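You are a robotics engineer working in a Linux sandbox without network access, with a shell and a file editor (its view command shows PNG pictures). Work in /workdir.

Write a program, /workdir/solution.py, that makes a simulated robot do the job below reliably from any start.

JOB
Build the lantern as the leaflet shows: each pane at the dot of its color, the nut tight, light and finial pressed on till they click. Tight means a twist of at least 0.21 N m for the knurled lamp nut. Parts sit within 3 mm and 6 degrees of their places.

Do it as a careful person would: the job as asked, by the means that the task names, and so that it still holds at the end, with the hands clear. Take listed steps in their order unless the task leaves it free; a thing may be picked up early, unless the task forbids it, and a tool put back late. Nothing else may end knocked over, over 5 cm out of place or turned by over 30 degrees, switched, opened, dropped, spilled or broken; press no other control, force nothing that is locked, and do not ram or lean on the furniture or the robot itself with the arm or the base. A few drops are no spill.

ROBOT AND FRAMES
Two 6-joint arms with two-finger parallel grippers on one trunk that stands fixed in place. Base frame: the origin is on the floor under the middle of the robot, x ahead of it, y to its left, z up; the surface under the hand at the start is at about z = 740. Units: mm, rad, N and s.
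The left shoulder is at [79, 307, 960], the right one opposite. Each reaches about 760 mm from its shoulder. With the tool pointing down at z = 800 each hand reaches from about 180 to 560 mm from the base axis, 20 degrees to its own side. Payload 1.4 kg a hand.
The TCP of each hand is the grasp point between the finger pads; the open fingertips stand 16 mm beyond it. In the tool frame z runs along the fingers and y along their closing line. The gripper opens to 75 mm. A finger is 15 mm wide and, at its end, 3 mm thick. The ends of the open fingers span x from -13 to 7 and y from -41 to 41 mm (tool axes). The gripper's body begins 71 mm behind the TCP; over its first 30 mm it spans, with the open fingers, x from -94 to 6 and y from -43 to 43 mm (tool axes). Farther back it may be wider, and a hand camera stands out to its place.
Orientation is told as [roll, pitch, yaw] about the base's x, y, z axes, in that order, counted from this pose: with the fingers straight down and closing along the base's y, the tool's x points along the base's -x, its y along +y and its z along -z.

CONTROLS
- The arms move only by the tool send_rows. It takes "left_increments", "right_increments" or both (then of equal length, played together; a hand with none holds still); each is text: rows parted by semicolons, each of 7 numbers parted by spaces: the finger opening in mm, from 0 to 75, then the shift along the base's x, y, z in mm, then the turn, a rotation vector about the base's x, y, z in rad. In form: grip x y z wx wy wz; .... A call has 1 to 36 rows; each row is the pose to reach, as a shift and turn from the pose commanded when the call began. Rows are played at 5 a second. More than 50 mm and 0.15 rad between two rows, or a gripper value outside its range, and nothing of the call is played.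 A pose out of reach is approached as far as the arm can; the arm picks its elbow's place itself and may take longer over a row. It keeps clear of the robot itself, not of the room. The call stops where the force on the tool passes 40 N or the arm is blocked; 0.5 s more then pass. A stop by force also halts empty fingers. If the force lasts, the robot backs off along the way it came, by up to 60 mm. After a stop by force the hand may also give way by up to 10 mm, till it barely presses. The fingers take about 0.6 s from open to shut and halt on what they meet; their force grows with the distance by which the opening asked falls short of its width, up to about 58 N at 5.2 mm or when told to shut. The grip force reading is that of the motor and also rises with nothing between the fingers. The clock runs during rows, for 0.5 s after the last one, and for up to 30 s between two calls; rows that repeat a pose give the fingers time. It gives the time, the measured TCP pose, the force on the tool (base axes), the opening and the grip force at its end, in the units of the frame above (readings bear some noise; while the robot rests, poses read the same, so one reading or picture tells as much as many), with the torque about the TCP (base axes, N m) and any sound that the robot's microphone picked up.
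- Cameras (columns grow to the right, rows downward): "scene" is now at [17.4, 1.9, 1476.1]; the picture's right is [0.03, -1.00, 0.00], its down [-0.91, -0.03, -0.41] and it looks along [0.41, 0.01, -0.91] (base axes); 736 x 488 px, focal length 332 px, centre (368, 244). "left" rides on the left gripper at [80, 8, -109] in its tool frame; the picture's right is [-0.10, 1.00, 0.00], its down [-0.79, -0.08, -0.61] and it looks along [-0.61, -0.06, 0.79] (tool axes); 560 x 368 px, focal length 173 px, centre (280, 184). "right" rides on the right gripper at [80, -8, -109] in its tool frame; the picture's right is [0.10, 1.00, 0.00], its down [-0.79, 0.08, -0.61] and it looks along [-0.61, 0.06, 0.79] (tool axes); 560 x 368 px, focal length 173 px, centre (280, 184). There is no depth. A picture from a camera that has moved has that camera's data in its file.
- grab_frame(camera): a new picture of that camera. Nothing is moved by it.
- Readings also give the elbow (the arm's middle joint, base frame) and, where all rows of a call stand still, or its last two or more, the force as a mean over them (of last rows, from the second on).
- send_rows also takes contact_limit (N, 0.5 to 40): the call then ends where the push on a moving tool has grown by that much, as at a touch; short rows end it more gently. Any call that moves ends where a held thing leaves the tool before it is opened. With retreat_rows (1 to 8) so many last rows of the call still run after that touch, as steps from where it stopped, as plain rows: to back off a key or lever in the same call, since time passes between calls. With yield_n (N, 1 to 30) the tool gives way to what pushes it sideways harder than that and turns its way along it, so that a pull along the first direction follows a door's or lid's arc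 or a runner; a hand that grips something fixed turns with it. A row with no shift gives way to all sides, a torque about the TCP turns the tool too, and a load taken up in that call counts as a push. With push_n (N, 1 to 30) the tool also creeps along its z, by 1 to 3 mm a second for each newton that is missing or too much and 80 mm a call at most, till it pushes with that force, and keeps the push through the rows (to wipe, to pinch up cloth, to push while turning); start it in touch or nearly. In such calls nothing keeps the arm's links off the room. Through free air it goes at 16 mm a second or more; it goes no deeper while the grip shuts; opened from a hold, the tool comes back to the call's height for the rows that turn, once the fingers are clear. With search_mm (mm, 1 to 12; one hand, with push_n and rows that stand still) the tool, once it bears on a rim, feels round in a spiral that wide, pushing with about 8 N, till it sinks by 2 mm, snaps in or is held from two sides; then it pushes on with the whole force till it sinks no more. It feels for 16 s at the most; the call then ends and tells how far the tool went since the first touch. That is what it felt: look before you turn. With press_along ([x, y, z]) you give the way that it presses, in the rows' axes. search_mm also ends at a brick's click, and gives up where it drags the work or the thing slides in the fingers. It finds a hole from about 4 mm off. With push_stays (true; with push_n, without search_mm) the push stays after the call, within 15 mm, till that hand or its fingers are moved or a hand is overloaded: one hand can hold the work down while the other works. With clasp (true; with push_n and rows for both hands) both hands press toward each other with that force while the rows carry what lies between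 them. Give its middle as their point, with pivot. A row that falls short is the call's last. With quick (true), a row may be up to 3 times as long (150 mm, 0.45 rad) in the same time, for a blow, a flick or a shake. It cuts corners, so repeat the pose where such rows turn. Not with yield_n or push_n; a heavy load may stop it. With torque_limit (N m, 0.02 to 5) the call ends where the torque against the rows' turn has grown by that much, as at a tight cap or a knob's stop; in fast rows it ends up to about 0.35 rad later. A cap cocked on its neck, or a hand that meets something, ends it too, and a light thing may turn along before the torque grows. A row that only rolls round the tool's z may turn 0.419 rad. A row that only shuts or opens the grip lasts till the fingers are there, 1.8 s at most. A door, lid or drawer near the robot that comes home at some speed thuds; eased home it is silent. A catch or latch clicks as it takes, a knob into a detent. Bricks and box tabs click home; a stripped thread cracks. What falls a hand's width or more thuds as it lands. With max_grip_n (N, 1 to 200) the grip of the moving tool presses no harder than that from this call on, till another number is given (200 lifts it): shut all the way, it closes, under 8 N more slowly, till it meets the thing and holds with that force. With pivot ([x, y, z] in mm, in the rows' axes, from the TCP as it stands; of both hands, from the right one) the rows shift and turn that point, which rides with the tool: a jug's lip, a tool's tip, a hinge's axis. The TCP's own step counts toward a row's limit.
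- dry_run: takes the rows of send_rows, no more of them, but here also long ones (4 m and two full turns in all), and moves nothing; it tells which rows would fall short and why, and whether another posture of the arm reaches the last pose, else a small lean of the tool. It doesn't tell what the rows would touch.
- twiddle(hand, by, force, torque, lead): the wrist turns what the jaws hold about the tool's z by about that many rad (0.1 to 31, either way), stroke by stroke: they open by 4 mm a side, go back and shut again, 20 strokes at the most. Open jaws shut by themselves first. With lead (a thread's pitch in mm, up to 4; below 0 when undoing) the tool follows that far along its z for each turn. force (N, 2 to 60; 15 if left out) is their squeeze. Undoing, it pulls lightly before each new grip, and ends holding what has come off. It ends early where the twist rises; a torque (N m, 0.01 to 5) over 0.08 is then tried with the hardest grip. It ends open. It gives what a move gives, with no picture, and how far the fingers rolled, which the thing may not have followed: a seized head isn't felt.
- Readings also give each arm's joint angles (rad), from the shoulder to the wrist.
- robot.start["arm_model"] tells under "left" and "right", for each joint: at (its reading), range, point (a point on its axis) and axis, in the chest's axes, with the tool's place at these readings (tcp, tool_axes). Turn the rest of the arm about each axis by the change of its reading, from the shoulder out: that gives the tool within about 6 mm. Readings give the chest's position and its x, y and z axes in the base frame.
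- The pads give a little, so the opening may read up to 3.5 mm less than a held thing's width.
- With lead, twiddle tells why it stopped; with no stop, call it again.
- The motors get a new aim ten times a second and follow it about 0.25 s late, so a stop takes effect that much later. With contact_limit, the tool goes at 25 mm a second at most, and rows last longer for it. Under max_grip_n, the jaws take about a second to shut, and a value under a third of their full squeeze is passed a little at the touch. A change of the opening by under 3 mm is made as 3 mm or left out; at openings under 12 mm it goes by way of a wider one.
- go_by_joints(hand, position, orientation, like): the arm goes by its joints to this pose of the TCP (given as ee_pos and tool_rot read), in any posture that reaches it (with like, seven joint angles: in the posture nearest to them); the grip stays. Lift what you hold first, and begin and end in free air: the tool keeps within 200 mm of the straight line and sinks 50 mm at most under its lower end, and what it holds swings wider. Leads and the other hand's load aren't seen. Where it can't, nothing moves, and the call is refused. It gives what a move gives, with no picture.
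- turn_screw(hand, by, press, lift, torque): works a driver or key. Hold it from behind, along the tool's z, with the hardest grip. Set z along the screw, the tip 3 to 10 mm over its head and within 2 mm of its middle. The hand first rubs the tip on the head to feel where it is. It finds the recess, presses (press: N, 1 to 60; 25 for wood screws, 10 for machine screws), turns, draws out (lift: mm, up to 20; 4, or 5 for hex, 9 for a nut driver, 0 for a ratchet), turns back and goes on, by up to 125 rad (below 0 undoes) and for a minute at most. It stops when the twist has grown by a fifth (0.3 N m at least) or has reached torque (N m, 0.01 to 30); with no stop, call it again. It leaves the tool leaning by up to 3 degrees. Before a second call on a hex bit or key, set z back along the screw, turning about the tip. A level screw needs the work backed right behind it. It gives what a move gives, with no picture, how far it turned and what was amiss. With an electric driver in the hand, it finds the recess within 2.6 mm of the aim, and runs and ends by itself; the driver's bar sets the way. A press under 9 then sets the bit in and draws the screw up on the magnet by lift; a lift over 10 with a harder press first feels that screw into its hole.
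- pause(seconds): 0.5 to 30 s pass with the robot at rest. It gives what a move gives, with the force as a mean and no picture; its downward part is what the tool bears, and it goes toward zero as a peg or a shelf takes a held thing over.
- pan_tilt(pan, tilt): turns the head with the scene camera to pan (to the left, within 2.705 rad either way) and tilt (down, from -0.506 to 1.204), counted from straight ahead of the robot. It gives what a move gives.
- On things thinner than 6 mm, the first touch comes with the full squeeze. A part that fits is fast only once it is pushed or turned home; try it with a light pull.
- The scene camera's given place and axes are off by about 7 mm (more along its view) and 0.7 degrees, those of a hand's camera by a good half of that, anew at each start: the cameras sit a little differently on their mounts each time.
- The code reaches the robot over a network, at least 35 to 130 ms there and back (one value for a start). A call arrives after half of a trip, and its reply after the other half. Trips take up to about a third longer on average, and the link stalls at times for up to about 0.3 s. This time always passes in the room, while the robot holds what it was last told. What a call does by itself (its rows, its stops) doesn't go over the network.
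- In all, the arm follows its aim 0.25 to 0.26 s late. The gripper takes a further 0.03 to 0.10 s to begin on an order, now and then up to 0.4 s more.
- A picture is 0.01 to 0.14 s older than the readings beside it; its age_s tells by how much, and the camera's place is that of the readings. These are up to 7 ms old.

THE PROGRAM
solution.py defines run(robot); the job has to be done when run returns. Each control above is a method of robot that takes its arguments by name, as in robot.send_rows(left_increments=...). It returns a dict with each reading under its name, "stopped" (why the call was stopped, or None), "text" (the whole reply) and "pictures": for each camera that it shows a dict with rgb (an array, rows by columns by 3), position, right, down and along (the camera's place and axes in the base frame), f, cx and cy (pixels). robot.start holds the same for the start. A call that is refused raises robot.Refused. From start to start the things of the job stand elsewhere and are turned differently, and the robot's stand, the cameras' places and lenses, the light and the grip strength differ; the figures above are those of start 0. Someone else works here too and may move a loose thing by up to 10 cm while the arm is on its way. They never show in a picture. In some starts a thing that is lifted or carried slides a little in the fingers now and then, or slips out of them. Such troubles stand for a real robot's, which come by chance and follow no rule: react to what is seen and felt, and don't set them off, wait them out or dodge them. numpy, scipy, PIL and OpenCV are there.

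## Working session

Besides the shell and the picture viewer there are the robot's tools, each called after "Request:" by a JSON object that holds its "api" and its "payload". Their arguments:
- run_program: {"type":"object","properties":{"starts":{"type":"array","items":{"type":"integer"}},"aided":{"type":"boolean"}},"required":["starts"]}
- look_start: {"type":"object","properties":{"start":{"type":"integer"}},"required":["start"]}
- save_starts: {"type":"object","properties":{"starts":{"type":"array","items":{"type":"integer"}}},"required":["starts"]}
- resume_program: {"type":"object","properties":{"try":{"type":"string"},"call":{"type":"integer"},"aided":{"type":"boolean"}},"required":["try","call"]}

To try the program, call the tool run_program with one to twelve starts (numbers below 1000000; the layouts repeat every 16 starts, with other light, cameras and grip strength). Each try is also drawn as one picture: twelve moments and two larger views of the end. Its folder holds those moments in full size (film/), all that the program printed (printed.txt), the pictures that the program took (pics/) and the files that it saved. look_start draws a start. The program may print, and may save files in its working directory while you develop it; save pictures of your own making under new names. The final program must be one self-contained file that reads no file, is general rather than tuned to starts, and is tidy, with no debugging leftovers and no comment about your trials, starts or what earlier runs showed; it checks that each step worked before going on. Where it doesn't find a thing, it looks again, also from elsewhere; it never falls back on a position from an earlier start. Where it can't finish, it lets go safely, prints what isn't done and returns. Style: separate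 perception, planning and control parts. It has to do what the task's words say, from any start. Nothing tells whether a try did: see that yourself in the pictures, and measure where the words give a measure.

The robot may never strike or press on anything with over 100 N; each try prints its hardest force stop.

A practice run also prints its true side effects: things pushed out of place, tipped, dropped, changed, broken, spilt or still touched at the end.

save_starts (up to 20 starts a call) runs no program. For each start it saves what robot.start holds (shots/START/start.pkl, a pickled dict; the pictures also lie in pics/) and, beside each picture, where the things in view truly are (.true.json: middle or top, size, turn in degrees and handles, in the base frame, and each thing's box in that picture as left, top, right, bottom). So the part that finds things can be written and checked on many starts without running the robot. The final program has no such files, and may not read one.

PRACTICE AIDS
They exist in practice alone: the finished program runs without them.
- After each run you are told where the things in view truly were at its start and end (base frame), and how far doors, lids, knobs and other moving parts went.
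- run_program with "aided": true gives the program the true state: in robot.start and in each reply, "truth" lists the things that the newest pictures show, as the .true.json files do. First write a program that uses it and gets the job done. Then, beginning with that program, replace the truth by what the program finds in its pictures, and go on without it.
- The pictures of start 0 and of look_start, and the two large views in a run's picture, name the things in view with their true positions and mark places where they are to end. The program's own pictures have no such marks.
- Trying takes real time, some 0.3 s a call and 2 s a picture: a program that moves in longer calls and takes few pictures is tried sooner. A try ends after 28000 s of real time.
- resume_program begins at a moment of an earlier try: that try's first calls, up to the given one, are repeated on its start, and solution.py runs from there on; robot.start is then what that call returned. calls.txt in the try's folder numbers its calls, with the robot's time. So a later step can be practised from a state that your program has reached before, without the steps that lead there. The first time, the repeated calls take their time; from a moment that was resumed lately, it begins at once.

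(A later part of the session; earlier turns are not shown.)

```bash
cd /workdir; cat dev/p5_see.py dev/p5b_find.py
```

```text
# =============================================================================
# Perception, part 2: where things stand, and how a part lies in the hand.
# =============================================================================

def motions_about(pose, radius, spacing, turns=((0, 0, 0),), axes=(0, 1)):
    """Rigid motions that turn about the pose's origin and shift over a grid along two of its axes."""
    line = np.arange(-round(radius / spacing), round(radius / spacing) + 1) * spacing
    shifts = np.zeros((len(line) ** 2, 4, 4))
    shifts[:, list(axes), 3] = list(itertools.product(line, line))
    return pose @ np.concatenate([frame(turn=turn) + shifts for turn in turns]) @ inverse(pose)


def turns_up_to(angle, step, axis=UP):
    return np.linspace(-angle, angle, 2 * math.ceil(angle / step) + 1)[:, None] * axis


def best_motion(outlines, motions, doubt=0.06):
    """Of many rigid motions, the one after which the outlines show best; small ones are favoured."""
    points = np.vstack([outline.points for outline in outlines])
    if not len(points):
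        return np.eye(4)
    scores = sum(outline.scores(inverse(outline.view.pose) @ motions) for outline in outlines) / (len(points) + 10)
    corners = np.c_[[points.min(axis=0), points.max(axis=0)], [1, 1]].T
    sizes = np.linalg.norm(motions @ corners - corners, axis=1).mean(axis=1)
    return motions[np.argmax(scores - doubt * sizes / max(sizes.max(), 1e-6))]


def moved(group, things, motion):
    """Copies of the group after the motion, and the things with these copies in their place."""
    copies = [Thing(thing.kind, motion @ thing.pose, thing.shape) for thing in group]
    return copies, copies + [thing for thing in things if thing not in group]


def locate(views, group, things, radius=6.0, turn=0.0, spread=(4, 4, 0.7, 0.003, 0.003, 0.1)):
    """Look for things that stand together near where they are believed; gives their motion and the fit."""
    anchor = upright(group[0].middle)
    spacing = max(0.8, min(length(group[0].middle - view.pose[:3, 3]) / view.focal for view in views))
    guess = best_motion([Outline(view, group, things) for view in views],
                        motions_about(anchor, radius, spacing, turns_up_to(turn, 2 * spacing / group[0].shape.radius)))
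    group, things = moved(group, things, guess)
    anchor = guess @ anchor

    def motion(step):
        return nudged(anchor, step) @ inverse(anchor)

    fit = fit_edges([Outline(view, group, things) for view in views],
                    lambda step: [inverse(view.pose) @ motion(step) for view in views], spread)
    return motion(fit.values) @ guess, fit


def register(outline, anchor, slide=6.0, sweep=1.5 * DEG):
    """The step that puts a camera right by the outline of known things, and how well they then show.

    Either the camera is a little off its reckoned pose, or the things have slid about anchor.
    """
    pose = outline.view.pose
    turns = np.arange(-sweep, sweep, 0.9 / outline.view.focal)
    searches = [np.eye(4)[None], pose @ np.array([frame(turn=(a, b, 0)) for a in turns for b in turns]) @ inverse(pose),
                motions_about(anchor, slide, 1.2, turns_up_to(0.5 * slide * DEG, 1.2 * DEG))]
    best = None
    for motions in searches:
        fit = fit_edges([outline], lambda step: [inverse(nudged(pose, step))], (4, 4, 3, 0.015, 0.015, 0.025),
                        difference(inverse(best_motion([outline], motions)) @ pose, pose))
        if best is None or fit.quality() > best.quality() + 0.01:
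            best = fit
    return best.values, best.quality()


def fit_mount(view, side, gap):
    """How the hand's camera sits off its drawn place, judged by the fingers in its picture."""
    drawn = Calibration.MOUNTS[side]
    outline = Outline(view, [Thing("fingers", view.pose @ inverse(drawn), Hand.outline(side, gap))])
    shifts = np.array(list(itertools.product(np.arange(-8, 8.1, 0.7), np.arange(-8, 8.1, 0.7), range(-10, 11, 2))))
    to_cameras = np.tile(inverse(view.pose), (len(shifts), 1, 1))
    to_cameras[:, :3, 3] -= shifts
    return fit_edges([outline], lambda step: [inverse(view.pose @ frame(step[:3], step[3:]))], Calibration.SPREAD[12:18],
                     np.r_[shifts[outline.scores(to_cameras).argmax()], 0, 0, 0], (2.0, 1.5, 1.2, 1.2))


def sight(view, thing, things, sweep):
    """The pose of a thing in the axes of a camera that may be turned off by sweep, and how well it shows."""
    turns = np.array(list(itertools.product(*[np.arange(-sweep, sweep, 0.5 * DEG)] * 2, (-sweep / 3, 0, sweep / 3))))
    motions = np.tile(np.eye(4), (len(turns), 1, 1))
    motions[:, :3, :3] = Rotation.from_rotvec(turns).as_matrix()
    guess = best_motion([Outline(view, [thing], things)], view.pose @ motions @ inverse(view.pose), 0.0)
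    back, pose = inverse(view.pose), guess @ thing.pose
    fit = fit_edges([Outline(view, *moved([thing], things, guess))], lambda step: [back @ nudged(pose, step) @ inverse(pose)],
                    (10, 10, 10, 0.1, 0.1, 0.1), reaches=(5.0, 4.0, 3.0, 2.0, 1.5, 1.2))
    return back @ nudged(pose, fit.values), fit.quality()


def set_right(view, landmarks, things, slide=6.0):
    """Put a view's camera right by landmarks; gives its motion and how well they show."""
    step, quality = register(Outline(view, landmarks, things), upright(landmarks[0].pose[:3, 3]), slide)
    reckoned, view.pose = view.pose, nudged(view.pose, step)
    return view.pose @ inverse(reckoned), quality


def fit_seated(views, thing, things, shifts):
    """Where a part is that may be off its believed pose by one of the shifts, and how well it shows."""
    outlines = [Outline(view, [thing], things) for view in views]
    guess = best_motion(outlines, np.array([frame(shift) for shift in shifts]))
    pose = guess @ thing.pose
    group, things = moved([thing], things, guess)
    fit = fit_edges([Outline(view, group, things) for view in views],
                    lambda step: [inverse(view.pose) @ nudged(pose, step) @ inverse(pose) for view in views],
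                    (0.7, 0.7, 2.0, 0.015, 0.015, 0.03))
    return nudged(pose, fit.values), fit.quality()


Sighting = collections.namedtuple("Sighting", "in_tool tool slid part marks")


def fit_load(views, kind, in_tool, mount, landmarks, things, slide=4.0):
    """Fit a held part and the landmarks about it in the holder's view (the first) and in others.

    The part may have slid between the pads by that much; if it is hidden, it is taken not to have. Gives its pose in the tool, the pose of
    that tool, how the landmarks have slid, and how well part and landmarks show.
    """
    held = Thing(kind, views[0].pose @ inverse(mount) @ in_tool)
    anchor = upright(landmarks[0].pose[:3, 3])
    marks = [Outline(view, landmarks, things + [held]) for view in views]
    steps, qualities = zip(*(register(outline, anchor) for outline in marks))
    reckoned = [view.pose for view in views]
    for view, step in zip(views, steps):
        view.pose = nudged(view.pose, step)
    tool = views[0].pose @ inverse(mount)
    held.pose = tool @ in_tool
    large = held.shape.radius > 30
    turns = turns_up_to(slide * 1.5 * DEG * (large or slide > 8), 1.5 * DEG, np.array([0.0, 1.0, 0.0]))
    parts = [Outline(view, [held], things) for view in views]
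    if sum(len(outline.points) for outline in parts) < 20:
        return Sighting(in_tool, tool, np.eye(4), 1.0, min(qualities))
    held.pose = best_motion(parts, motions_about(tool @ frame(Hand.PINCH), slide, 0.8, turns, (0, 2)), 0.1) @ held.pose
    in_tool = inverse(tool) @ held.pose
    parts = [Outline(view, [held], things) for view in views]

    def unpack(values):
        grasp = turned_about(shifted(in_tool, values[:3]), Hand.PINCH, values[3:6])
        slid = anchor @ upright((*values[6:8], 0), values[8]) @ inverse(anchor)
        return grasp, slid, [nudged(pose, step) for pose, step in zip(reckoned, values[9:].reshape(-1, 6))]

    def to_cameras(values):
        grasp, slid, cameras = unpack(values)
        motion = cameras[0] @ inverse(held.pose @ inverse(grasp) @ mount)
        return [inverse(camera) @ motion for camera in cameras] + [inverse(camera) @ slid for camera in cameras]

    camera_spread = np.tile([1.0, 1.0, 1.0, 0.005, 0.005, 0.005], len(views))
    fit = fit_edges(parts + marks, to_cameras,
                    np.r_[2.0, 0.5, 2.0, 0.015, 0.06 if large else 0.02, 0.015, 2.0, 2.0, 0.02, camera_spread],
                    np.r_[np.zeros(9), np.ravel(steps)])
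    grasp, slid, cameras = unpack(fit.values)
    note('   fit', np.array([fit.quality(k) for k in range(len(parts + marks))]), fit.counts, 'sd', np.sqrt(np.diag(fit.covariance))[:3])
    return Sighting(grasp, cameras[0] @ inverse(mount), slid, fit.quality(slice(len(views))),
                    min(fit.quality(k) for k in range(len(views), 2 * len(views))))


# =============================================================================
# Perception, part 3: finding things anywhere on the table.
# =============================================================================

def table_grid(spacing, low=(150, -620), high=(760, 540)):
    return np.array([(x, y, TABLE) for x in np.arange(low[0], high[0], spacing)
                     for y in np.arange(low[1], high[1], spacing)])


def ramp(values, low, high):
    return np.clip((values - low) / (high - low), 0, 1)


class Colours:
    """A view's pixels by colour, told from the colour of the bare table."""

    def __init__(self, view):
        logs = np.log(cv2.GaussianBlur(view.rgb.astype(np.float32), (0, 0), 0.7) + 8)
        tints = np.dstack([logs[..., 0] - logs[..., 1], logs[..., 2] - logs[..., 1], logs[..., 1]])
        local = apply(inverse(view.pose), table_grid(12, (220, -400), (600, 400)))
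        local = local[~view.blocked(local)]
        if len(local) > 20:
            samples = view.sample(tints, view.pixels(local))
            samples = samples[samples[:, 0] <= np.percentile(samples[:, 0], 50)]
            tints -= np.median(samples, axis=0)
        self.tints = tints[..., :2]
        red, blue, bright = np.moveaxis(tints, -1, 0)
        vivid = np.hypot(red, blue)
        grey = ramp(red + 0.5 * blue, 0.04, 0.11) * ramp(-vivid, -0.3, -0.22)
        self.maps = {"warm": ramp(red - 0.6 * blue, 0.2, 0.38) * ramp(-red, -0.9, -0.7),
                     "teal": ramp(-red, 0.25, 0.55) * ramp(blue, -0.15, 0.0),
                     "pale": grey,
                     "vivid": ramp(vivid, 0.16, 0.3)}
        self.bare = (vivid < 0.07) & (bright > -1.0)
        self.table = self._table_top()

    def _table_top(self):
        _, labels, sizes, _ = cv2.connectedComponentsWithStats(
            cv2.erode(self.bare.astype(np.uint8), np.ones((7, 7), np.uint8)))
        wide = np.flatnonzero(sizes[1:, cv2.CC_STAT_AREA] > 600) + 1
        mask = np.zeros(labels.shape, np.uint8)
        if len(wide):
            cv2.fillConvexPoly(mask, cv2.convexHull(cv2.findNonZero(np.isin(labels, wide).astype(np.uint8))), 1)
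        return cv2.dilate(mask, np.ones((7, 7), np.uint8)).astype(np.float32)


def silhouette(view, things, blockers=()):
    """A mask of the pixels that these things cover."""
    mask = np.zeros(view.rgb.shape[:2], np.uint8)
    back = inverse(view.pose)
    for shape, in_camera in [(thing.shape, back @ thing.pose) for thing in things] + [b[:2] for b in blockers]:
        for hull in shape.hulls:
            local = apply(in_camera, hull)
            ahead, behind = local[local[:, 2] > 10], local[local[:, 2] <= 10][:, None]
            if len(ahead):
                cuts = ahead + (behind - ahead) * (ahead[:, 2:] - 10) / (ahead - behind)[..., 2:]
                corners = (8 * view.pixels(np.vstack([ahead, *cuts]))).astype(np.int32)
                cv2.fillConvexPoly(mask, cv2.convexHull(corners), 1, shift=3)
    return mask


def grown(mask, pixels):
    return cv2.dilate(mask, cv2.getStructuringElement(cv2.MORPH_ELLIPSE, (2 * pixels + 1,) * 2))


def explained(view, things):
    """The pixels that are off the table, or show one of these things or the robot's hands."""
    return (grown(silhouette(view, things, view.blockers), 2) > 0) | (view.colours.table == 0)


def patches(view, kind, things, points):
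    """Which points lie by an unexplained patch of this kind's colour."""
    colour = (view.colours.maps[LOOKS[kind][0]] > 0.5) & ~explained(view, things)
    patch = grown(cv2.erode(colour.astype(np.uint8), np.ones((3, 3), np.uint8)), 7).astype(np.float32)
    return (view.sample(patch, view.project(points)) > 0.5) & ~view.blocked(apply(inverse(view.pose), points))


def overlap(view, group, colour, known):
    """How well (0 to 1) the group's silhouette matches a patch of its colour, where nothing else is known."""
    mask = silhouette(view, group)
    about = grown(mask, int(np.clip(math.sqrt(mask.sum()) / 4, 3, 10))) - mask
    inside, about = (mask > 0) & ~known, (about > 0) & ~known
    return float(colour[inside].sum() / (0.8 * inside.sum() + 0.2 * mask.sum() + colour[about].sum() + 1))


def proposals(view, colour, known, group, rest, period, count):
    """The places and turns on the table at which the group would best cover a patch of its colour."""
    shape = group[0].shape
    inner = np.vstack([apply(inverse(group[0].pose) @ thing.pose, thing.shape.inner[:24 if thing is group[0] else 4])
                       for thing in group])
    probes = np.vstack([inner, shape.middle + (inner - shape.middle) * np.clip(1 + 35 / shape.radius, 1.6, 2.6)])
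    spots = table_grid(np.clip(shape.radius / 4, 4, 16))
    spots = spots[view.inside(view.project(spots), 0) & (apply(inverse(view.pose), spots)[:, 2] > 30)]
    near = grown(colour * ~known, 2 if shape.radius < 40 else 20)
    spots = spots[(view.sample(view.colours.table, view.project(spots)) > 0.5)
                  & (view.sample(near, view.project(spots + UP * apply(rest, shape.middle)[2])) > 0.5)]
    if not len(spots):
        return []
    layers = np.dstack([colour * ~known, ~known]).astype(np.float32)
    layers[[0, -1]] = layers[:, [0, -1]] = 0
    yaws = np.arange(0, max(period, 1), 30 if shape.radius < 30 else 12) * DEG
    merits, chosen = [], []
    for yaw in yaws:
        found = view.sample(layers, view.project(spots[:, None] + apply(upright((0, 0, 0), yaw) @ rest, probes)))
        inside, outside = (part.mean(axis=1) for part in np.split(found, 2, axis=1))
        merits.append(inside[:, 0] / (0.7 * inside[:, 1] + 0.3) - 0.6 * outside[:, 0] / (0.7 * outside[:, 1] + 0.3))
    merits = np.array(merits)
    while len(chosen) < count and merits.max() > 0.25:
        turn, spot = np.unravel_index(merits.argmax(), merits.shape)
        chosen.append(upright(spots[spot], yaws[turn]) @ rest)
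        alike = np.abs(wrap(yaws - yaws[turn], max(period, 1) * DEG)) < (20 if shape.radius > 30 else 40) * DEG
        merits[np.ix_(alike, np.linalg.norm(spots - spots[spot], axis=1) < min(1.5 * shape.radius, 35))] = 0
    return chosen


Find = collections.namedtuple("Find", "score pose")


def search(view, group, things, rests, count=6):
    """Where on the table the view shows the group, best first; things are those already known."""
    radius = group[0].shape.radius
    colour = view.colours.maps[LOOKS[group[0].kind][0]]
    known, finds = explained(view, things), []
    for rest, period in rests:
        for pose in proposals(view, colour, known, group, rest, period, count):
            copies, about = moved(group, things, pose @ inverse(group[0].pose))
            motion, fit = locate([view], copies, about, np.clip(radius / 4, 6, 24),
                                 (period > 0) * 16 * DEG, (4, 4, 3, 0.01, 0.01, 0.1))
            match = overlap(view, moved(copies, [], motion)[0], colour, known)
            finds.append(Find(fit.quality(prior=8) * match, levelled(motion, pose) @ pose))
    return sorted(finds, key=lambda find: -find.score)


def weigh(finds, thing):
    """The finds, best first, with half the weight of the thing's hints from earlier views added; they become hints in turn."""
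    def alike(a, b):
        apart = length(apply(a.pose, thing.shape.middle) - apply(b.pose, thing.shape.middle))
        return apart < 15 and (b.score < 0 or a.pose[:3, 2] @ b.pose[:3, 2] > 0.5)

    finds = [find for k, find in enumerate(finds) if not any(alike(find, better) for better in finds[:k])]
    weighed = [Find(find.score + 0.5 * sum(hint.score for hint in thing.hints if alike(find, hint)), find.pose)
               for find in finds]
    thing.hints += [find for find in finds if find.score > 0.17]
    return sorted(weighed, key=lambda find: -find.score)


def levelled(motion, pose):
    """The part of a motion of something at pose that keeps it on the table."""
    end = (motion @ pose)[:3, 3]
    return turned_about(frame((*(end - pose[:3, 3])[:2], 0)), end, UP * rotation_vector(motion)[2])


def find_leaflet(view):
    """The pose at which the leaflet's border best has card inside and bare table outside."""
    def border(inset):
        foot = [(0.5 * inset, y, 0.86 * inset) for y in np.linspace(-190, 190, 10)]
        return np.array(foot + [(0.5 * up, side * (210 - inset), 0.86 * up) for side in (-1, 1) for up in (20, 50, 80)])

    spots = table_grid(8, (450, -350), (800, 350))
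    card, bare = view.colours.maps["pale"], view.colours.bare.astype(np.float32)
    best = Find(-1.0, None)
    for yaw in np.arange(-40, 41, 2.5) * DEG:
        inside, outside = (view.project(spots[:, None] + apply(upright((0, 0, 0), yaw), border(k))) for k in (9, -9))
        merits = (view.sample(card, inside) * view.sample(bare, outside)).mean(axis=1)
        if merits.max() > best.score:
            best = Find(merits.max(), upright(spots[merits.argmax()], yaw))
    return best.pose


def shows(view, points, things):
    """Which points the view has a free sight of."""
    return ~view.blocked(apply(inverse(view.pose), points)) & ~hidden_by(things, points, view.pose[:3, 3])


def hue_of(views, points, things):
    """The hue (rad) of the most vivid of these points, over the views that show them."""
    tints = np.vstack([view.sample(view.colours.tints, view.project(points[shows(view, points, things)])) for view in views])
    vivid = np.linalg.norm(tints, axis=1)
    return azimuth(tints[vivid >= np.median(vivid)].mean(axis=0)) if len(tints) else np.nan


def dot_hues(views, base, things):
    patch = at_height(regular_polygon(2.0, 6), 1.0)
    return np.array([hue_of(views, apply(base.pose, patch + heading(k * 60 * DEG) * DOT_RING), things) for k in range(6)])


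def pane_hues(views, panes, things):
    sheet = np.array([(x, 0, z) for x in range(-22, 23, 4) for z in range(58, 93, 4)], float)
    return np.array([hue_of(views, apply(pane.pose, sheet), [thing for thing in things if thing is not pane])
                     for pane in panes])


def match_hues(first, second):
    """For each of the first hues its partner among the second, and by how much the next best pairing is worse."""
    misses = np.nan_to_num(wrap(first[:, None] - second) ** 2)
    orders = np.array(list(itertools.permutations(range(len(second)))))
    costs = misses[np.arange(len(first)), orders].sum(axis=1)
    return orders[costs.argmin()], np.sort(costs)[1] - costs.min()
```

```bash
cd /workdir; cat dev/p6_plan.py
```

```text
# =============================================================================
# Planning, part 1: what is where, and free paths.
# =============================================================================

SPOTS = table_grid(20, (160, -560), (690, 500))


class World:
    """Everything the arms have to keep clear of."""

    FAR = 40.0
    BETWEEN_ARMS = 32.0
    NOBODY = np.zeros((0, 3)), np.zeros(0)

    def __init__(self, arms):
        self.arms = arms
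        self.things = [Thing("stand", np.eye(4))]
        self.places = []
        self.bare = np.zeros(len(SPOTS), bool)

    def standing(self, ignore=()):
        """The things that are not in a hand."""
        held = [arm.load for arm in self.arms]
        return [thing for thing in self.things if thing not in held and thing not in ignore]

    def of_kind(self, kind):
        return [thing for thing in self.things if thing.kind == kind]

    def group(self, thing):
        """The fixture that the thing is or stands in, and all that stands in it."""
        fixture = thing.carrier or thing
        return [fixture] + [other for other in self.standing() if other.carrier is fixture]

    def is_free(self, place):
        return not any(thing.place is place for thing in self.things)

    def is_filled(self, place):
        return any(thing.place is place and thing.seated and thing.dot == place.dot for thing in self.things)

    def other(self, arm):
        return next(candidate for candidate in self.arms if candidate is not arm)

    def clearance(self, points, ignore=()):
        return np.min([thing.shape.clearance(apply(inverse(thing.pose), points)) for thing in self.standing(ignore)], axis=0)

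    def room(self, arm, angles, gap, load=None, ignore=(), others=None):
        """The least clearance of the arm at each set of joint angles.

        others are balls (centres, radii) that take the place of the other arm as it stands.
        """
        centres, radii = arm_balls(arm, angles, gap, load)
        gaps = np.minimum(centres[..., 2] - TABLE - radii, self.FAR)
        low, high = (centres - radii[:, None]).min(axis=(0, 1)), (centres + radii[:, None]).max(axis=(0, 1))
        for thing in self.standing(ignore):
            corners = apply(thing.pose, thing.shape.corners)
            if np.any(corners.min(axis=0) > high + self.FAR) or np.any(corners.max(axis=0) < low - self.FAR):
                continue
            local = apply(inverse(thing.pose), centres)
            beyond = np.maximum(thing.shape.bounds[0] - local, local - thing.shape.bounds[1])
            boxed = np.linalg.norm(np.maximum(beyond, 0), axis=-1)
            near = boxed - radii < gaps
            if near.any():
                distance = np.maximum(thing.shape.clearance(local[near]), np.where(boxed > 0, boxed, -1e6)[near])
                gaps[near] = np.minimum(gaps[near], distance - np.broadcast_to(radii, near.shape)[near])
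        room = np.minimum(gaps.min(axis=1), arm.model.linkage.body_clearance(angles) - 1)
        if others is None:
            other = self.other(arm)
            others = arm_balls(other, other.angles, other.gap, other.carried)
        points = others[0].reshape(-1, 3)
        sizes = np.broadcast_to(others[1] + self.BETWEEN_ARMS, others[0].shape[:-1]).ravel()
        near = np.all((points + sizes[:, None] > low - self.FAR) & (points - sizes[:, None] < high + self.FAR), axis=1)
        if near.any():
            room = np.minimum(room, [(cdist(pose, points[near]) - sizes[near] - radii[:, None]).min() for pose in centres])
        return room


def move_all(group, motion):
    for thing in group:
        thing.pose = motion @ thing.pose


def arm_balls(arm, angles, gap, load=None):
    """Centres (poses x balls x 3) and radii of balls that fill the arm; load is (shape, pose in the tool)."""
    tool, joints = arm.model.chain(np.atleast_2d(angles))
    balls = Hand.balls(round(gap))
    if load:
        balls = np.vstack([balls, np.c_[apply(load[1], load[0].balls[:, :3]), load[0].balls[:, 3]]])
    hand = balls[:, :3] @ tool[:, :3, :3].transpose(0, 2, 1) + tool[:, None, :3, 3]
    links = [joints[:, 2] + share * (joints[:, 3] - joints[:, 2]) for share in (0.0, 0.25, 0.5, 0.75, 1.0)]
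    return np.concatenate([hand, np.stack(links + [joints[:, 4]], axis=1)], axis=1), np.r_[balls[:, 3], [50] * 5, 45]


def column(pose, rise, spacing=15.0):
    """The pose and copies of it straight above, up to rise."""
    return np.array([shifted(pose, UP * z) for z in np.linspace(0, rise, math.ceil(rise / spacing) + 1)])


def plan_route(world, arm, goal, gap, others=None, wanted=18.0):
    """Finely sampled legs of joint angles from where the arm is to the tool pose goal, or None.

    Away from its ends the route also keeps above small things that may have been moved unseen.
    """
    rng = np.random.default_rng(0)
    root = arm.model.linkage.root
    near = [via for end in (arm.pose, goal)
            for via in (*column(end, 210, 35)[1:], *(end @ frame(-UP * back) for back in (40, 90)))]
    far = [tool_pose(root + heading(turn) * rng.uniform(180, 480) + UP * rng.uniform(0, 170),
                     turn + rng.uniform(-1, 1), rng.uniform(0, 1.1)) for turn in arm.side * rng.uniform(-1.3, 1.1, 60)]
    nodes, margin = arm.model.joints(np.array([arm.pose, goal] + near + far))
    if margin[1] < 0:
        return None
    nodes[0], margin[:2] = arm.angles, 1.0
    tolls = np.where(np.arange(len(nodes)) < 2 + len(near), 45.0, 130.0)[margin > 0.08]
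    nodes = nodes[margin > 0.08]

    def free(angles):
        centres, radii = arm_balls(arm, angles, gap, arm.carried)
        return np.c_[world.room(arm, angles, gap, arm.carried, others=others), (centres[..., 2] - radii).min(axis=1) - TABLE]

    room = free(nodes)
    if room[1, 0] < 2:
        return None
    keep = (room[:, 0] > np.minimum(wanted, room[:2, 0].min() - 1)) | (np.arange(len(nodes)) < 2)
    nodes, room, tolls = nodes[keep], room[keep], tolls[keep]
    marks = np.c_[arm.model.tool(nodes)[:, :3, 3], 200 * nodes]
    cost, legs = cdist(marks, marks) + tolls + tolls[:, None], {}
    for _ in range(400):
        distance, previous = dijkstra(cost, indices=1, return_predecessors=True)
        if not np.isfinite(distance[0]):
            break
        stops = [0]
        while stops[-1] != 1:
            stops.append(previous[stops[-1]])
        for a, b in zip(stops, stops[1:]):
            if (a, b) not in legs:
                leg = np.linspace(nodes[a], nodes[b], math.ceil(length(marks[a] - marks[b]) / 22) + 5)
                off = cdist(arm.model.tool(leg)[:, :2, 3], marks[:2, :2])
                needed = (room[:2] - 2 + np.maximum(off - 3, 0)[..., None] * (0.2, 0.5)).min(axis=1)
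                if np.any(free(leg) < np.minimum(needed, (wanted, 70))):
                    cost[a, b] = cost[b, a] = np.inf
                    break
                legs[a, b] = leg
        else:
            return [legs[pair] for pair in zip(stops, stops[1:])]
    return None


def plan_routes(world, goals, gaps):
    """Routes for one or both arms, in an order in which they could go one after the other; or None."""
    for order in itertools.permutations(goals):
        routes, others = {}, None
        for arm in order:
            routes[arm] = plan_route(world, arm, goals[arm], gaps[arm], others)
            if routes[arm] is None:
                break
            others = arm_balls(arm, routes[arm][-1][-1], gaps[arm], arm.carried)
        else:
            return routes
    return None


def distances_between(first, second):
    """The clearance between two arms, for each pose of the one and each of the other; both are given as balls."""
    sizes = first[1][:, None] + second[1] + World.BETWEEN_ARMS
    return np.array([[(cdist(a, b) - sizes).min() for b in second[0]] for a in first[0]])


def least_delay(first, second):
    """By how many rows the second of two arms has to wait; each is given as the balls along its track."""
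    gaps = distances_between(first, second)
    needed = min(15.0, gaps[-1].min(), gaps[:, 0].min())
    rows = np.arange(sum(gaps.shape))[:, None]
    for delay in range(len(gaps)):
        if gaps[np.clip(rows + (-2, -1, 0, 1), 0, len(gaps) - 1), np.clip(rows - delay, 0, gaps.shape[1] - 1)].min() >= needed:
            return delay
    return len(gaps)


# =============================================================================
# Planning, part 2: grips, moves and viewpoints.
# =============================================================================

Grip = collections.namedtuple("Grip", "pose width cost")
Move = collections.namedtuple("Move", "cost arm thing grip tool place spin aim")
Strokes = collections.namedtuple("Strokes", "arm grip low high door")
NO_MOVE = Move(np.inf, *[None] * 7)
HOVER = 45.0


def opening(grip):
    return min(grip.width + 22, Hand.OPEN)


def grip_at(kind, yaw, tilt, shift=(0, 0, 0), skew=0.0):
    """The pose of the tool in the part's axes."""
    handling = HANDLING[kind]
    return frame(UP * handling.height + shift, (skew, 0, 0)) @ tool_pose((0, 0, 0), yaw, tilt) \
        @ frame((0, 0, handling.beyond - Hand.LEVELS[0]))


@functools.lru_cache
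def grips_of(kind, rough=False):
    handling = HANDLING[kind]
    return [Grip(grip_at(kind, way.yaw * DEG, tilt * DEG, way.shift, way.skew * DEG), way.width or handling.width,
                 way.cost + abs(abs(tilt) - 90 if rough else tilt - handling.tilt) / 40)
            for way in (ROUGH_WAYS if rough else WAYS).get(kind, [Way()])
            for tilt in ([*range(-140, -30, 10), *range(40, 150, 10)] if rough else range(-120, 125, 5))]


def posture_cost(angles, margin):
    """Postures near a limit, with a twisted wrist, or far out or across are the less accurate ones."""
    cost = 4 * np.maximum(0, 0.35 - margin) + 0.15 * (angles[..., 4:] ** 2).sum(axis=-1)
    cost += np.maximum(0, angles[..., 1] - 0.6) + np.maximum(0, np.abs(angles[..., 0]) - 0.9)
    return np.where(margin > 0.08, cost, np.inf)


class Reach:
    """The ways for one arm to have a part at one pose, and to go straight up from there, in each of some grips."""

    def __init__(self, world, arm, thing, pose, rise, grips=None):
        self.world, self.arm, self.thing, self.pose, self.rise = world, arm, thing, pose, rise
        self.grips = grips or grips_of(thing.kind)
        turns = HANDLING[thing.kind].turns
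        spins = np.array([upright((0, 0, 0), k * 2 * math.pi / turns) for k in range(turns)])
        self.tools = pose @ spins @ np.array([grip.pose for grip in self.grips])[:, None]
        angles, margin = arm.model.joints(np.stack([self.tools, frame(UP * rise) @ self.tools]))
        slant = np.abs(self.tools[..., 2, 1])
        self.costs = posture_cost(angles[0], margin.min(axis=0)) + np.where(slant < 0.2, 20 * slant, np.inf)
        self.bounds = self.costs.min(axis=1)
        self.known = {}

    def best(self, index):
        """Cost and tool pose of the best way that is free in this grip."""
        if index not in self.known:
            self.known[index] = np.inf, None
            for turn in np.argsort(self.costs[index]):
                cost, tool = self.costs[index, turn], self.tools[index, turn]
                if cost >= min(self.known[index][0], 12):
                    break
                path = self.arm.model.joints(column(shifted(tool, UP * 4), self.rise - 4))[0]
                room = np.min([self.world.room(self.arm, path, gap, ignore=[self.thing], others=World.NOBODY)
                               for gap in (self.grips[index].width, opening(self.grips[index]))], axis=0)
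                cost += 0.1 * max(0, 14 - room[1:].min()) + 0.3 * max(0, 4 - room[0]) + 3 * self.hidden(tool)
                if room[0] > 2.5 and room[1:].min() > 3.5 and cost < self.known[index][0]:
                    self.known[index] = cost, tool
        return self.known[index]

    def hidden(self, tool):
        """The share of the part that things apart from its own fixture would hide from the hand's camera."""
        points, eye = apply(self.pose, self.thing.shape.inner), apply(tool, self.arm.model.mount()[:3, 3])
        others = [thing for thing in self.world.standing([self.thing]) if not thing.place and thing.kind not in RACKS]
        return np.mean([hidden_by(others, points, eye + UP * height) for height in (9, HOVER)])


def lift_for(thing):
    return max(HOVER, thing.place.entry + 20 if thing.place else 0)


def reaches(world, thing, pose, rise, grips=None):
    return [Reach(world, arm, thing, pose, rise, grips) for arm in world.arms]


def cheapest_move(picks, puts, place, limit=np.inf):
    """The best way, if it costs less than limit, to take a part as in one of the picks and set it down as in the puts."""
    puts = {put.arm: put for put in puts}
    costs = np.array([grip.cost for grip in picks[0].grips])
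    bounds = np.array([costs + pick.bounds + puts[pick.arm].bounds for pick in picks])
    best = NO_MOVE._replace(cost=limit)
    for which, index in zip(*np.unravel_index(np.argsort(bounds, axis=None), bounds.shape)):
        if bounds[which, index] >= best.cost:
            break
        pick = picks[which]
        grip, (cost, tool) = pick.grips[index], puts[pick.arm].best(index)
        cost += grip.cost
        if cost + pick.bounds[index] < best.cost and cost + pick.best(index)[0] < best.cost:
            best = Move(cost + pick.best(index)[0], pick.arm, pick.thing, grip, pick.best(index)[1],
                        place, inverse(place.pose) @ tool @ inverse(grip.pose), place)
    return best if best.arm else NO_MOVE


def table_places(world, thing, near, count=4):
    """Places on bare table for the part, in the ways it can rest there."""
    size = thing.shape.radius
    about = cdist(SPOTS, SPOTS) < size + 35
    free = (about & world.bare).sum(axis=1) >= 0.85 * about.sum(axis=1).max()
    free &= world.clearance(SPOTS + UP * 5, [thing]) > size + 45
    costs, places = np.where(free, np.linalg.norm((SPOTS - near)[:, :2], axis=1), np.inf), []
    rest, period = LOOKS[thing.kind][1][0]
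    while len(places) < count * max(1, period // 45) and np.isfinite(costs.min()):
        spot = SPOTS[costs.argmin()]
        costs[np.linalg.norm(SPOTS - spot, axis=1) < 90] = np.inf
        for yaw in np.arange(max(1, period // 45)) * 45 * DEG:
            pose = upright((0, 0, 0), yaw) @ rest
            places.append(Place(thing.kind, shifted(pose, spot - apply(pose, thing.shape.middle) * (1, 1, 0))))
    return places


def plan_move(world, things, places, spare):
    """The next move toward filling the places, the hardest one first.

    Where no arm can both take a part and set it in, it first goes to one of the spare places or onto the table.
    """
    picks = {thing: reaches(world, thing, thing.pose, lift_for(thing)) for thing in things}
    options = []
    for place in places:
        fitting = [thing for thing in things if thing.dot == place.dot]
        puts = reaches(world, fitting[0], place.pose, place.entry + 25)
        options.append((cheapest_move([pick for thing in fitting for pick in picks[thing]], puts, place), place, puts, fitting))
    best, place, puts, fitting = max(options, key=lambda option: option[0].cost)
    for thing in fitting:
        for on_table, rough, worth in ((False, False, 3.0), (True, False, 6.0), (True, True, 30.0)):
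            if best.cost > worth:
                stages = table_places(world, thing, (thing.middle + place.pose[:3, 3]) / 2) if on_table else spare
                takes = reaches(world, thing, thing.pose, lift_for(thing), grips_of(thing.kind, True)) if rough else picks[thing]
                best = staged_move(world, takes, [stage for stage in stages if stage is not place], puts, place, best)
    return best


def staged_move(world, picks, stages, puts, place, best):
    """The first of two moves that bring a part to its place by way of one of the stages, if they beat the best so far."""
    thing = picks[0].thing
    grips = [grip for index, grip in enumerate(picks[0].grips) if stages and any(
        grip.cost + pick.bounds[index] < best.cost and pick.best(index)[1] is not None for pick in picks)]
    if grips:
        picks = reaches(world, thing, thing.pose, lift_for(thing), grips)
        for stage in stages:
            first = cheapest_move(picks, reaches(world, thing, stage.pose, stage.entry + 25, grips), stage, best.cost - 1.5)
            if first.arm:
                onward = reaches(world, thing, stage.pose, max(HOVER, stage.entry + 20))
                cost = first.cost + 1.5 + cheapest_move(onward, puts, place, best.cost - first.cost - 1.5).cost
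                best = first._replace(cost=cost, aim=place) if cost < best.cost else best
    return best


def plan_press(world, thing):
    """The most upright grip in which a hand can press on a part that stands in its place."""
    grips = [grip._replace(cost=4 * math.acos(-grip.pose[2, 2])) for grip in grips_of(thing.kind)]
    ways = reaches(world, thing, thing.pose, HOVER, grips)
    return cheapest_move(ways, ways, thing.place)


def plan_strokes(world, nut):
    """How the nut can be turned farthest in one go, or None."""
    headings, best = np.arange(-180, 181, 5) * DEG, (0.0, None)
    for arm, tilt in itertools.product(world.arms, range(15, 50, 5)):
        grip = grip_at("nut", 0.0, tilt * DEG, UP)
        tools = np.array([upright(nut.pose[:3, 3], a) @ grip for a in headings])
        angles, margin = arm.model.joints(tools)
        free, above = margin > 0.1, arm.model.joints(frame(UP * HOVER) @ tools)[1]
        if free.any():
            free[free] = world.room(arm, angles[free], 48, ignore=[nut], others=World.NOBODY) > 1.5
        ends = np.flatnonzero(np.diff(np.r_[0, free, 0])).reshape(-1, 2)
        for low, high in zip(headings[ends[:, 0]], headings[ends[:, 1] - 1]):
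            spare = max(0.0, high - low - 205 * DEG) / 2
            merit = high - low - 2 * spare - abs(tilt - 20) * DEG
            doors = np.where((headings >= low) & (headings <= high), above, -1)
            if merit > best[0] and doors.max() > 0.08:
                best = merit, Strokes(arm, grip, low + spare, high - spare, headings[doors.argmax()])
    return best[1]


def viewpoints(world, arm, points, ray_cost, distances, downs, others=None):
    """Tool poses from which the hand's camera has the points in view, best first.

    ray_cost rates a direction of the line of sight; downs are the depressions (degrees) to try.
    """
    target, mount = points.mean(axis=0), arm.model.mount()
    line = target - (arm.pose @ mount)[:3, 3]
    rays, tools, costs, ray_of = [unit(line)], [arm.pose], [max(length(line), min(distances)) / 100 - 0.5], [0]
    for turn, down in itertools.product(np.arange(-140, 141, 20) * DEG, np.array(downs) * DEG):
        rays.append(heading(turn) * math.cos(down) - UP * math.sin(down))
        for aside, above in itertools.product((-0.7, -0.35, 0.0, 0.35, 0.7), (0.15, 0.45)):
            tool = tool_pose((0, 0, 0), turn + aside, 53 * DEG - down + above)
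            for distance in distances:
                tools.append(shifted(tool, target - rays[-1] * distance - tool[:3, :3] @ mount[:3, 3]))
                costs.append(distance / 100 + 0.3 * abs(aside))
                ray_of.append(len(rays) - 1)
    angles, margin = arm.model.joints(np.array(tools))
    usable = np.flatnonzero((margin > 0.08) & (np.array(costs) < max(distances) / 100 + 0.25))
    rated = {ray: ray_cost(rays[ray]) for ray in {ray_of[k] for k in usable}}
    costs = np.array(costs) + 4 * np.maximum(0, 0.25 - margin) + 0.2 * np.abs(angles - arm.angles).max(axis=1)
    for k in sorted(usable, key=lambda k: costs[k] + rated[ray_of[k]]):
        if np.isfinite(rated[ray_of[k]]) and in_view(arm, tools[k], points) \
                and world.room(arm, angles[k], arm.gap, arm.carried, others=others)[0] > 20:
            yield tools[k]


def in_view(arm, tool, points):
    """Whether the points are in the hand camera's picture, and clear of its own fingers."""
    local = apply(inverse(tool @ arm.model.mount()), points)
    return np.all(np.abs(local[:, :2]) < local[:, 2:] * (1.3, 0.85)) and not np.any(
        Hand.shape(arm.side, round(arm.gap)).hides(apply(inverse(tool), points), arm.model.mount()[:3, 3], 3.0))


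def watch_spots(world, arm, tool, place):
    """Where the other hand's camera best sees what the worker's own cannot: how far off the held part's tip is."""
    entering = shifted(tool, UP * (place.entry + 4))
    held = Thing(arm.load.kind, entering @ arm.in_tool)
    hand = Hand.shape(arm.side, round(arm.gap))
    things = world.standing() + [Thing("hand", entering @ frame((x, 0, 3)), hand) for x in (-4, 4)]
    tip = apply(held.pose, place.tip)
    depth = unit(tip - (entering @ arm.model.mount())[:3, 3])

    def ray_cost(ray):
        points, tangents = visible_edges([held], things, tip - ray * 170)
        weights = 1 / (1 + (np.linalg.norm(points - tip, axis=1) / 30) ** 2)
        gain = weights @ (unit(np.cross(ray, tangents)) @ depth) ** 2
        return -1.2 * math.log(gain) + abs(ray[2] + 0.45) if gain > 1.5 else np.inf

    swept = arm_balls(arm, arm.model.joints(column(tool, max(place.entry + 25, HOVER), 40))[0], arm.gap + 20, arm.carried)
    points = tip + np.array(list(itertools.product((-12, 12), (-12, 12), (-35, 15))))
    return viewpoints(world, world.other(arm), points, ray_cost, (150, 190, 240, 300), (15, 28, 40, 55), swept)


def look_spots(world, arm, point):
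    """Where the hand's camera has a close and free view down on a point."""
    def ray_cost(ray):
        return np.inf if hidden_by(world.standing(), point[None], point - ray * 250)[0] else abs(ray[2] + 0.85)

    points = point + np.array(list(itertools.product((-30, 30), (-30, 30), (0,))))
    return viewpoints(world, arm, points, ray_cost, (200, 260, 330), (40, 55, 70), World.NOBODY)


def calibration_spots(arm, base):
    """Poses in quite different postures, from which the hand's camera sees the base."""
    centre = base.pose[:3, 3]
    radial = azimuth(centre - arm.model.linkage.root)
    for back, up, aside, tilt in ((60, 236, 0, 25), (40, 226, -50, 25), (40, 226, 50, 25), (0, 226, 0, 45), (130, 216, 0, 5),
                                  (100, 166, -40, 30), (90, 136, -60, 15), (90, 136, 0, 45), (90, 136, 60, 15),
                                  (100, 166, 40, 30)):
        tools = np.array([tool_pose(centre - heading(radial + aside * DEG / 2) * (back + more) + UP * up,
                                    radial + aside * DEG, tilt * DEG) for more in range(0, 140, 20)])
        yield tools[arm.model.joints(tools)[1] > 0.08]


def rest_pose(arm):
    return tool_pose((230, 400 * arm.side, 1030), 20 * DEG * arm.side, 25 * DEG)
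```

```bash
cd /workdir; cat dev/p7_control.py dev/p9_job.py
```

```text
# =============================================================================
# Control, part 1: the link to the robot, and the arms.
# =============================================================================

class Trouble(Exception):
    """A step did not go as planned."""


class Link:
    """Passes calls to the robot and keeps its latest readings."""

    MOST_ROWS = 36

    def __init__(self, robot):
        self.robot, self.readings = robot, robot.start
        self.clicks = 0

    def call(self, control, **arguments):
        try:
            self.readings = getattr(self.robot, control)(**arguments)
        except self.robot.Refused as refusal:
            raise Trouble(f"{control} was refused: {refusal}") from refusal
        self.clicks += any(line.startswith("heard") and ("snap" in line or "click" in line)
                           for line in self.readings["text"].splitlines())
        return self.readings

    def picture(self, camera):
        return View(self.robot.grab_frame(camera=camera)["pictures"][camera])

    def play(self, tracks, **options):
        """Play each arm's rows of grip and joint angles, as steps from its present pose; tells whether a limit ended it."""
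        count, widest = max(map(len, tracks.values())), 0.149 * (3 if options.get("quick") else 1)
        tracks = {arm: track[np.minimum(np.arange(count), len(track) - 1)] for arm, track in tracks.items()}
        poses = {arm: np.concatenate([[arm.read_pose], arm.model.linkage.chain(track[:, 1:])[0]])
                 for arm, track in tracks.items()}
        done = 0
        while done < count:
            steps = {arm: increments(poses[arm][done:done + self.MOST_ROWS + 1], widest) for arm in tracks}
            taken, texts = min(map(len, steps.values())), {}
            for arm, track in tracks.items():
                rows = np.c_[track[done:done + taken, 0], steps[arm][:taken]]
                texts[arm.name + "_increments"] = ";".join(" ".join(f"{value:.4f}" for value in row) for row in rows)
                arm.grip = rows[-1, 0]
            reply = self.call("send_rows", **texts, **options)
            done += taken
            for arm in tracks:
                if arm.load and not arm.holds:
                    raise Trouble(f"the {arm.load.kind} has left the {arm.name} hand")
            if reply["stopped"] and options.keys() & {"contact_limit", "torque_limit", "search_mm"}:
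                return True
            if reply["stopped"]:
                raise Trouble(f"an arm was held up: {reply['stopped']}")
            if "out of reach" in reply["text"] and "push_n" not in options and any(
                    length((arm.read_pose - poses[arm][done])[:3, 3]) > 15 for arm in tracks):
                raise Trouble("an arm fell short of its aim")
        return False


def increments(poses, widest):
    """Steps from the first pose to the others, for as long as their turns differ by less than widest."""
    steps = [np.zeros(6)]
    for pose in poses[1:]:
        step = difference(pose, poses[0])
        if length(step[3:] - steps[-1][3:]) > math.pi:
            step[3:] -= 2 * math.pi * unit(step[3:])
        if len(steps) > 1 and length(step[3:] - steps[-1][3:]) > widest:
            break
        steps.append(step)
    return np.array(steps[1:])


class Arm:
    """One arm. Poses are true ones as far as they are known; joint angles are as the motors read them."""

    LEAD = np.array([10, 14, 14, 26, 16, 16]) * 1e-3

    def __init__(self, link, name):
        self.link, self.name, self.side = link, name, SIDES[name]
        self.model = Calibration(self.side, link.readings["chest position"])
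        self.grip = min(self.gap, Hand.OPEN)
        self.load, self.in_tool, self.width = None, None, 0.0
        self.drift = np.eye(4)
        self.told_mount = inverse(self.read_pose) @ View(link.readings["pictures"][name]).told

    def reading(self, key):
        return self.link.readings[f"{self.name}_{key}"]

    @property
    def read_pose(self):
        return frame(self.reading("ee_pos"), Rotation.from_euler("xyz", self.reading("tool_rot")).as_matrix() @ TOOL_DOWN)

    @property
    def angles(self):
        return self.model.linkage.joints(self.read_pose)[0]

    @property
    def pose(self):
        return self.model.tool(self.angles)

    @property
    def gap(self):
        return float(self.reading("finger_gap"))

    @property
    def holds(self):
        return self.gap > self.width - min(6.0, 0.7 * self.width)

    @property
    def carried(self):
        return (self.load.shape, self.in_tool) if self.load else None

    @property
    def load_pose(self):
        """The held part's pose, put right by the drift that the latest pictures showed."""
        return self.drift @ self.pose @ self.in_tool

    def picture(self):
        view = self.link.picture(self.name)
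        view.angles = self.model.linkage.joints(view.told @ inverse(self.told_mount))[0]
        view.tool = self.model.tool(view.angles)
        view.pose = view.tool @ self.model.mount()
        view.blockers = [(Hand.shape(self.side, round(self.gap)), inverse(self.model.mount()), 1.5)]
        return view

    def track(self, rows, grip=None):
        return np.c_[np.full(len(rows), np.clip(self.grip if grip is None else grip, 0, Hand.OPEN)), rows]

    def send(self, rows, grip=None, **options):
        return self.link.play({self: self.track(rows, grip)}, **options)

    def still(self, count):
        return np.tile(self.angles, (count, 1))

    def paced(self, path, speed):
        """Rows that follow a finely sampled path of joint angles at speed (mm/s), easing in and out."""
        poses = self.model.linkage.chain(path)[0]
        steps = np.array([difference(b, a) for a, b in zip(poses, poses[1:])])
        turns = np.maximum(np.linalg.norm(steps[:, 3:], axis=1), np.abs(np.diff(path, axis=0)).max(axis=1))
        progress = np.r_[0, np.cumsum(np.maximum(np.linalg.norm(steps[:, :3], axis=1) * 5 / speed, turns / 0.135) + 1e-9)]
        pace = np.ones(math.ceil(progress[-1]))
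        if len(pace) > 2:
            pace = np.r_[0.4, pace[1:], 0.6, 0.25]
        marks = np.cumsum(pace) / pace.sum() * progress[-1]
        return np.column_stack([np.interp(marks, progress, joint) for joint in path.T])

    def rows(self, legs, speed, land=False):
        """Rows along the legs. To land is to end from above, each joint always from the same side,
        so that its friction repeats and the next step can make up for it."""
        there = legs[-1][-1]
        way, ending = np.zeros(6), [0.0]
        if land:
            way = self.model.joints(shifted(self.model.tool(there), UP * 8))[0] - there
            way, ending = np.copysign(np.maximum(np.abs(way), self.LEAD), way + 1e-3), [1, 1, 0.6, 0.25, 0, 0, 0]
        legs = legs[:-1] + [legs[-1] + np.linspace(0, 1, len(legs[-1]))[:, None] * way]
        return np.vstack([self.paced(leg, speed) for leg in legs] + [there + np.outer(ending, way)])

    def line_to(self, target):
        path, margin = self.model.joints(straight_line(self.pose, target))
        if margin[1:].min() < min(0.0, margin[0]):
            raise Trouble(f"the {self.name} arm cannot go straight there")
        return [path]

    def open(self, gap):
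        self.load = None
        self.send(self.still(2), gap)

    def rise(self, height, speed=90.0, **options):
        """Go straight up, as far as the arm reaches; tells whether a limit ended it."""
        path, margin = self.model.joints(column(self.pose, height, 5))
        path = np.vstack([path[:1], path[:np.argmin(np.r_[margin, -1] > min(0.02, margin[0] - 0.005))]])
        return self.send(self.rows([path], speed), **options)

    def lower(self, depth):
        """Go slowly straight down by depth, or till something is in the way; tells whether something was."""
        return depth > 0 and self.send(self.paced(self.line_to(shifted(self.pose, -UP * depth))[0], 25), contact_limit=10)

    def come_down(self, target, speed=100.0):
        self.send(self.rows(self.line_to(target), speed, land=True))

    def settle(self, target, point, tolerance, tries=6):
        """Come down again and again till a point of the tool is that near its place, seen from above."""
        for attempt in range(tries):
            self.come_down(nudged(self.pose, difference(target, self.pose) * (1.0 if attempt < 2 else 0.6)))
            miss = apply(self.pose, point) - apply(target, point)
            note('   settle', miss)
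            if length(miss[:2]) < tolerance * (1 + attempt / tries) and abs(miss[2]) < 1.5:
                break

    def pushing(self, force):
        """Options with which the tool creeps truly downward till it pushes with that force."""
        here, below = self.model.linkage.chain(self.model.joints(np.array([self.pose, shifted(self.pose, -UP)]))[0])[0]
        return {"push_n": force, "press_along": unit((below - here)[:3, 3]).round(4).tolist()}

    def press(self, forces, clicks):
        """Push down with each force in turn for as long as the tool sinks, till the link has heard more than so many clicks."""
        for force in forces:
            for _ in range(4):
                if self.link.clicks > clicks:
                    return
                before = self.pose[2, 3]
                self.send(self.still(6), **self.pushing(force))
                note('   press', force, self.pose[2, 3] - before, brief(self))
                if before - self.pose[2, 3] < 3:
                    break


# =============================================================================
# The job.
# =============================================================================

class Job:
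    """Builds the lantern step by step, and gets over what goes wrong on the way."""

    PATIENCE = 6

    def __init__(self, robot):
        self.link = Link(robot)
        self.world = World([Arm(self.link, name) for name in SIDES])
        self.mover = Mover(self.link, self.world)
        self.scout = Scout(self.link, self.world, self.mover)
        self.fitter = Fitter(self.link, self.world, self.mover)
        self.steps, self.nut_tight = [], False
        self.move = NO_MOVE

    def prepare(self):
        self.steps = leaflet_steps(self.scout.survey())
        self.world.places += [place for places in self.steps for place in places]

    def build(self):
        for places in self.steps:
            self.persist(lambda: self.fill(places))
            if places[0].kind == "nut":
                self.persist(lambda: self.tighten(places))
            print(f"done: {places[0].kind}")

    def persist(self, work):
        """Do a piece of work; after a trouble, draw back and go on from how things then stand."""
        for attempt in range(self.PATIENCE):
            try:
                if attempt:
                    self.draw_back()
                return work()
            except Trouble as trouble:
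                note('TROUBLE', trouble)
                checkpoint(self, 'trouble')
                print(f"trouble: {trouble}")
        raise Trouble("too many troubles at one step")

    def draw_back(self):
        """Lift the working hand clear, find what got lost, and put down what is still held."""
        world, arm = self.world, self.move.arm
        if arm:
            self.fitter.withdraw(self.move)
        for thing in world.standing():
            if not thing.sure and thing.kind != "finial":
                self.scout.look_again(thing)
        if arm and arm.load:
            self.put_aside(arm)

    def put_aside(self, arm):
        """Set the held part in a rack or on the table, to take it anew."""
        world, thing = self.world, arm.load
        racks = [place for place in world.places
                 if place.kind == thing.kind and place.carrier.kind in RACKS and world.is_free(place)]
        for place in racks + table_places(world, thing, arm.pose[:3, 3]):
            tool = Reach(world, arm, thing, place.pose, place.entry + 25, [self.move.grip]).best(0)[1]
            if tool is not None:
                self.move = self.move._replace(place=place, spin=inverse(place.pose) @ tool @ inverse(self.move.grip.pose))
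                return self.fitter.put(self.move)
        raise Trouble(f"there is no room to put the {thing.kind} down")

    def fill(self, places):
        for _ in range(4 * len(places) + 1):
            if all(map(self.world.is_filled, places)):
                return
            checkpoint(self)
            self.move, action = self.next_move(places)
            note('MOVE', action.__name__, self.move.thing.kind, self.move.arm.name, self.move.cost, 'tilt', math.acos(-self.move.grip.pose[2, 2]) / DEG,
                 'from', self.move.thing.pose[:3, 3], 'to', self.move.place.pose[:3, 3], 'stage' * (self.move.place is not self.move.aim), 'clock', self.link.readings.get('clock'))
            action(self.move)
        raise Trouble(f"the {places[0].kind} does not get to its place")

    def next_move(self, places):
        """What to do next toward filling these places: a move, and the skill that makes it."""
        world, kind = self.world, places[0].kind
        for thing in world.of_kind(kind):
            if not thing.sure:
                self.scout.look_again(thing)
        wanted = [place for place in places if not world.is_filled(place)]
        things = [thing for thing in world.of_kind(kind) if thing.place in wanted or thing.place not in places]
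        astray = [thing for thing in things if thing.place in places]
        if self.move.aim in wanted and self.move.thing.place is self.move.place is not self.move.aim:
            things, wanted = [self.move.thing], [self.move.aim]
        elif astray:
            thing, things = astray[0], astray[:1]
            if thing.dot == thing.place.dot and thing.presses < 1 + HANDLING[kind].clicks \
                    and (thing.pose - thing.place.pose)[2, 3] < thing.place.safe and (move := plan_press(world, thing)).arm:
                return move, self.fitter.press_home
        wanted = [place for place in wanted if any(thing.dot == place.dot and (thing.place is place or world.is_free(place))
                                                   for thing in things)]
        spare = [place for place in world.places if place.kind == kind and world.is_free(place)]
        move = plan_move(world, things, wanted, spare) if wanted else NO_MOVE
        if not move.arm:
            raise Trouble(f"no hand can bring a {kind} to its place")
        return move, self.fitter.carry

    def tighten(self, places):
        self.fill(places)
        checkpoint(self)
        screwer = Screwer(self.world, self.mover, self.world.of_kind("nut")[0])
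        self.move = NO_MOVE._replace(arm=screwer.arm)
        screwer.screw_home()
        self.nut_tight = True

    def finish(self):
        """Let go of whatever is held, take the hands away, and say what is not done."""
        for ending in (self.let_go, self.mover.rest):
            try:
                ending()
            except Trouble as trouble:
                print(f"trouble: {trouble}")
        undone = [place.kind for places in self.steps for place in places if not self.world.is_filled(place)]
        undone += ["tightening the nut"] * (not self.nut_tight) if self.steps else ["everything"]
        print("not done: " + ", ".join(undone) if undone else "the lantern is built")

    def let_go(self):
        for arm in self.world.arms:
            if arm.load:
                arm.lower(min(arm.load_pose[2, 3] - TABLE, 175))
                arm.open(arm.gap + 16)
                arm.rise(2 * HOVER)


def run(robot):
    job = Job(robot)
    try:
        job.prepare()
        job.build()
    except Exception as error:
        print(f"stopped: {error}")
    job.finish()
```

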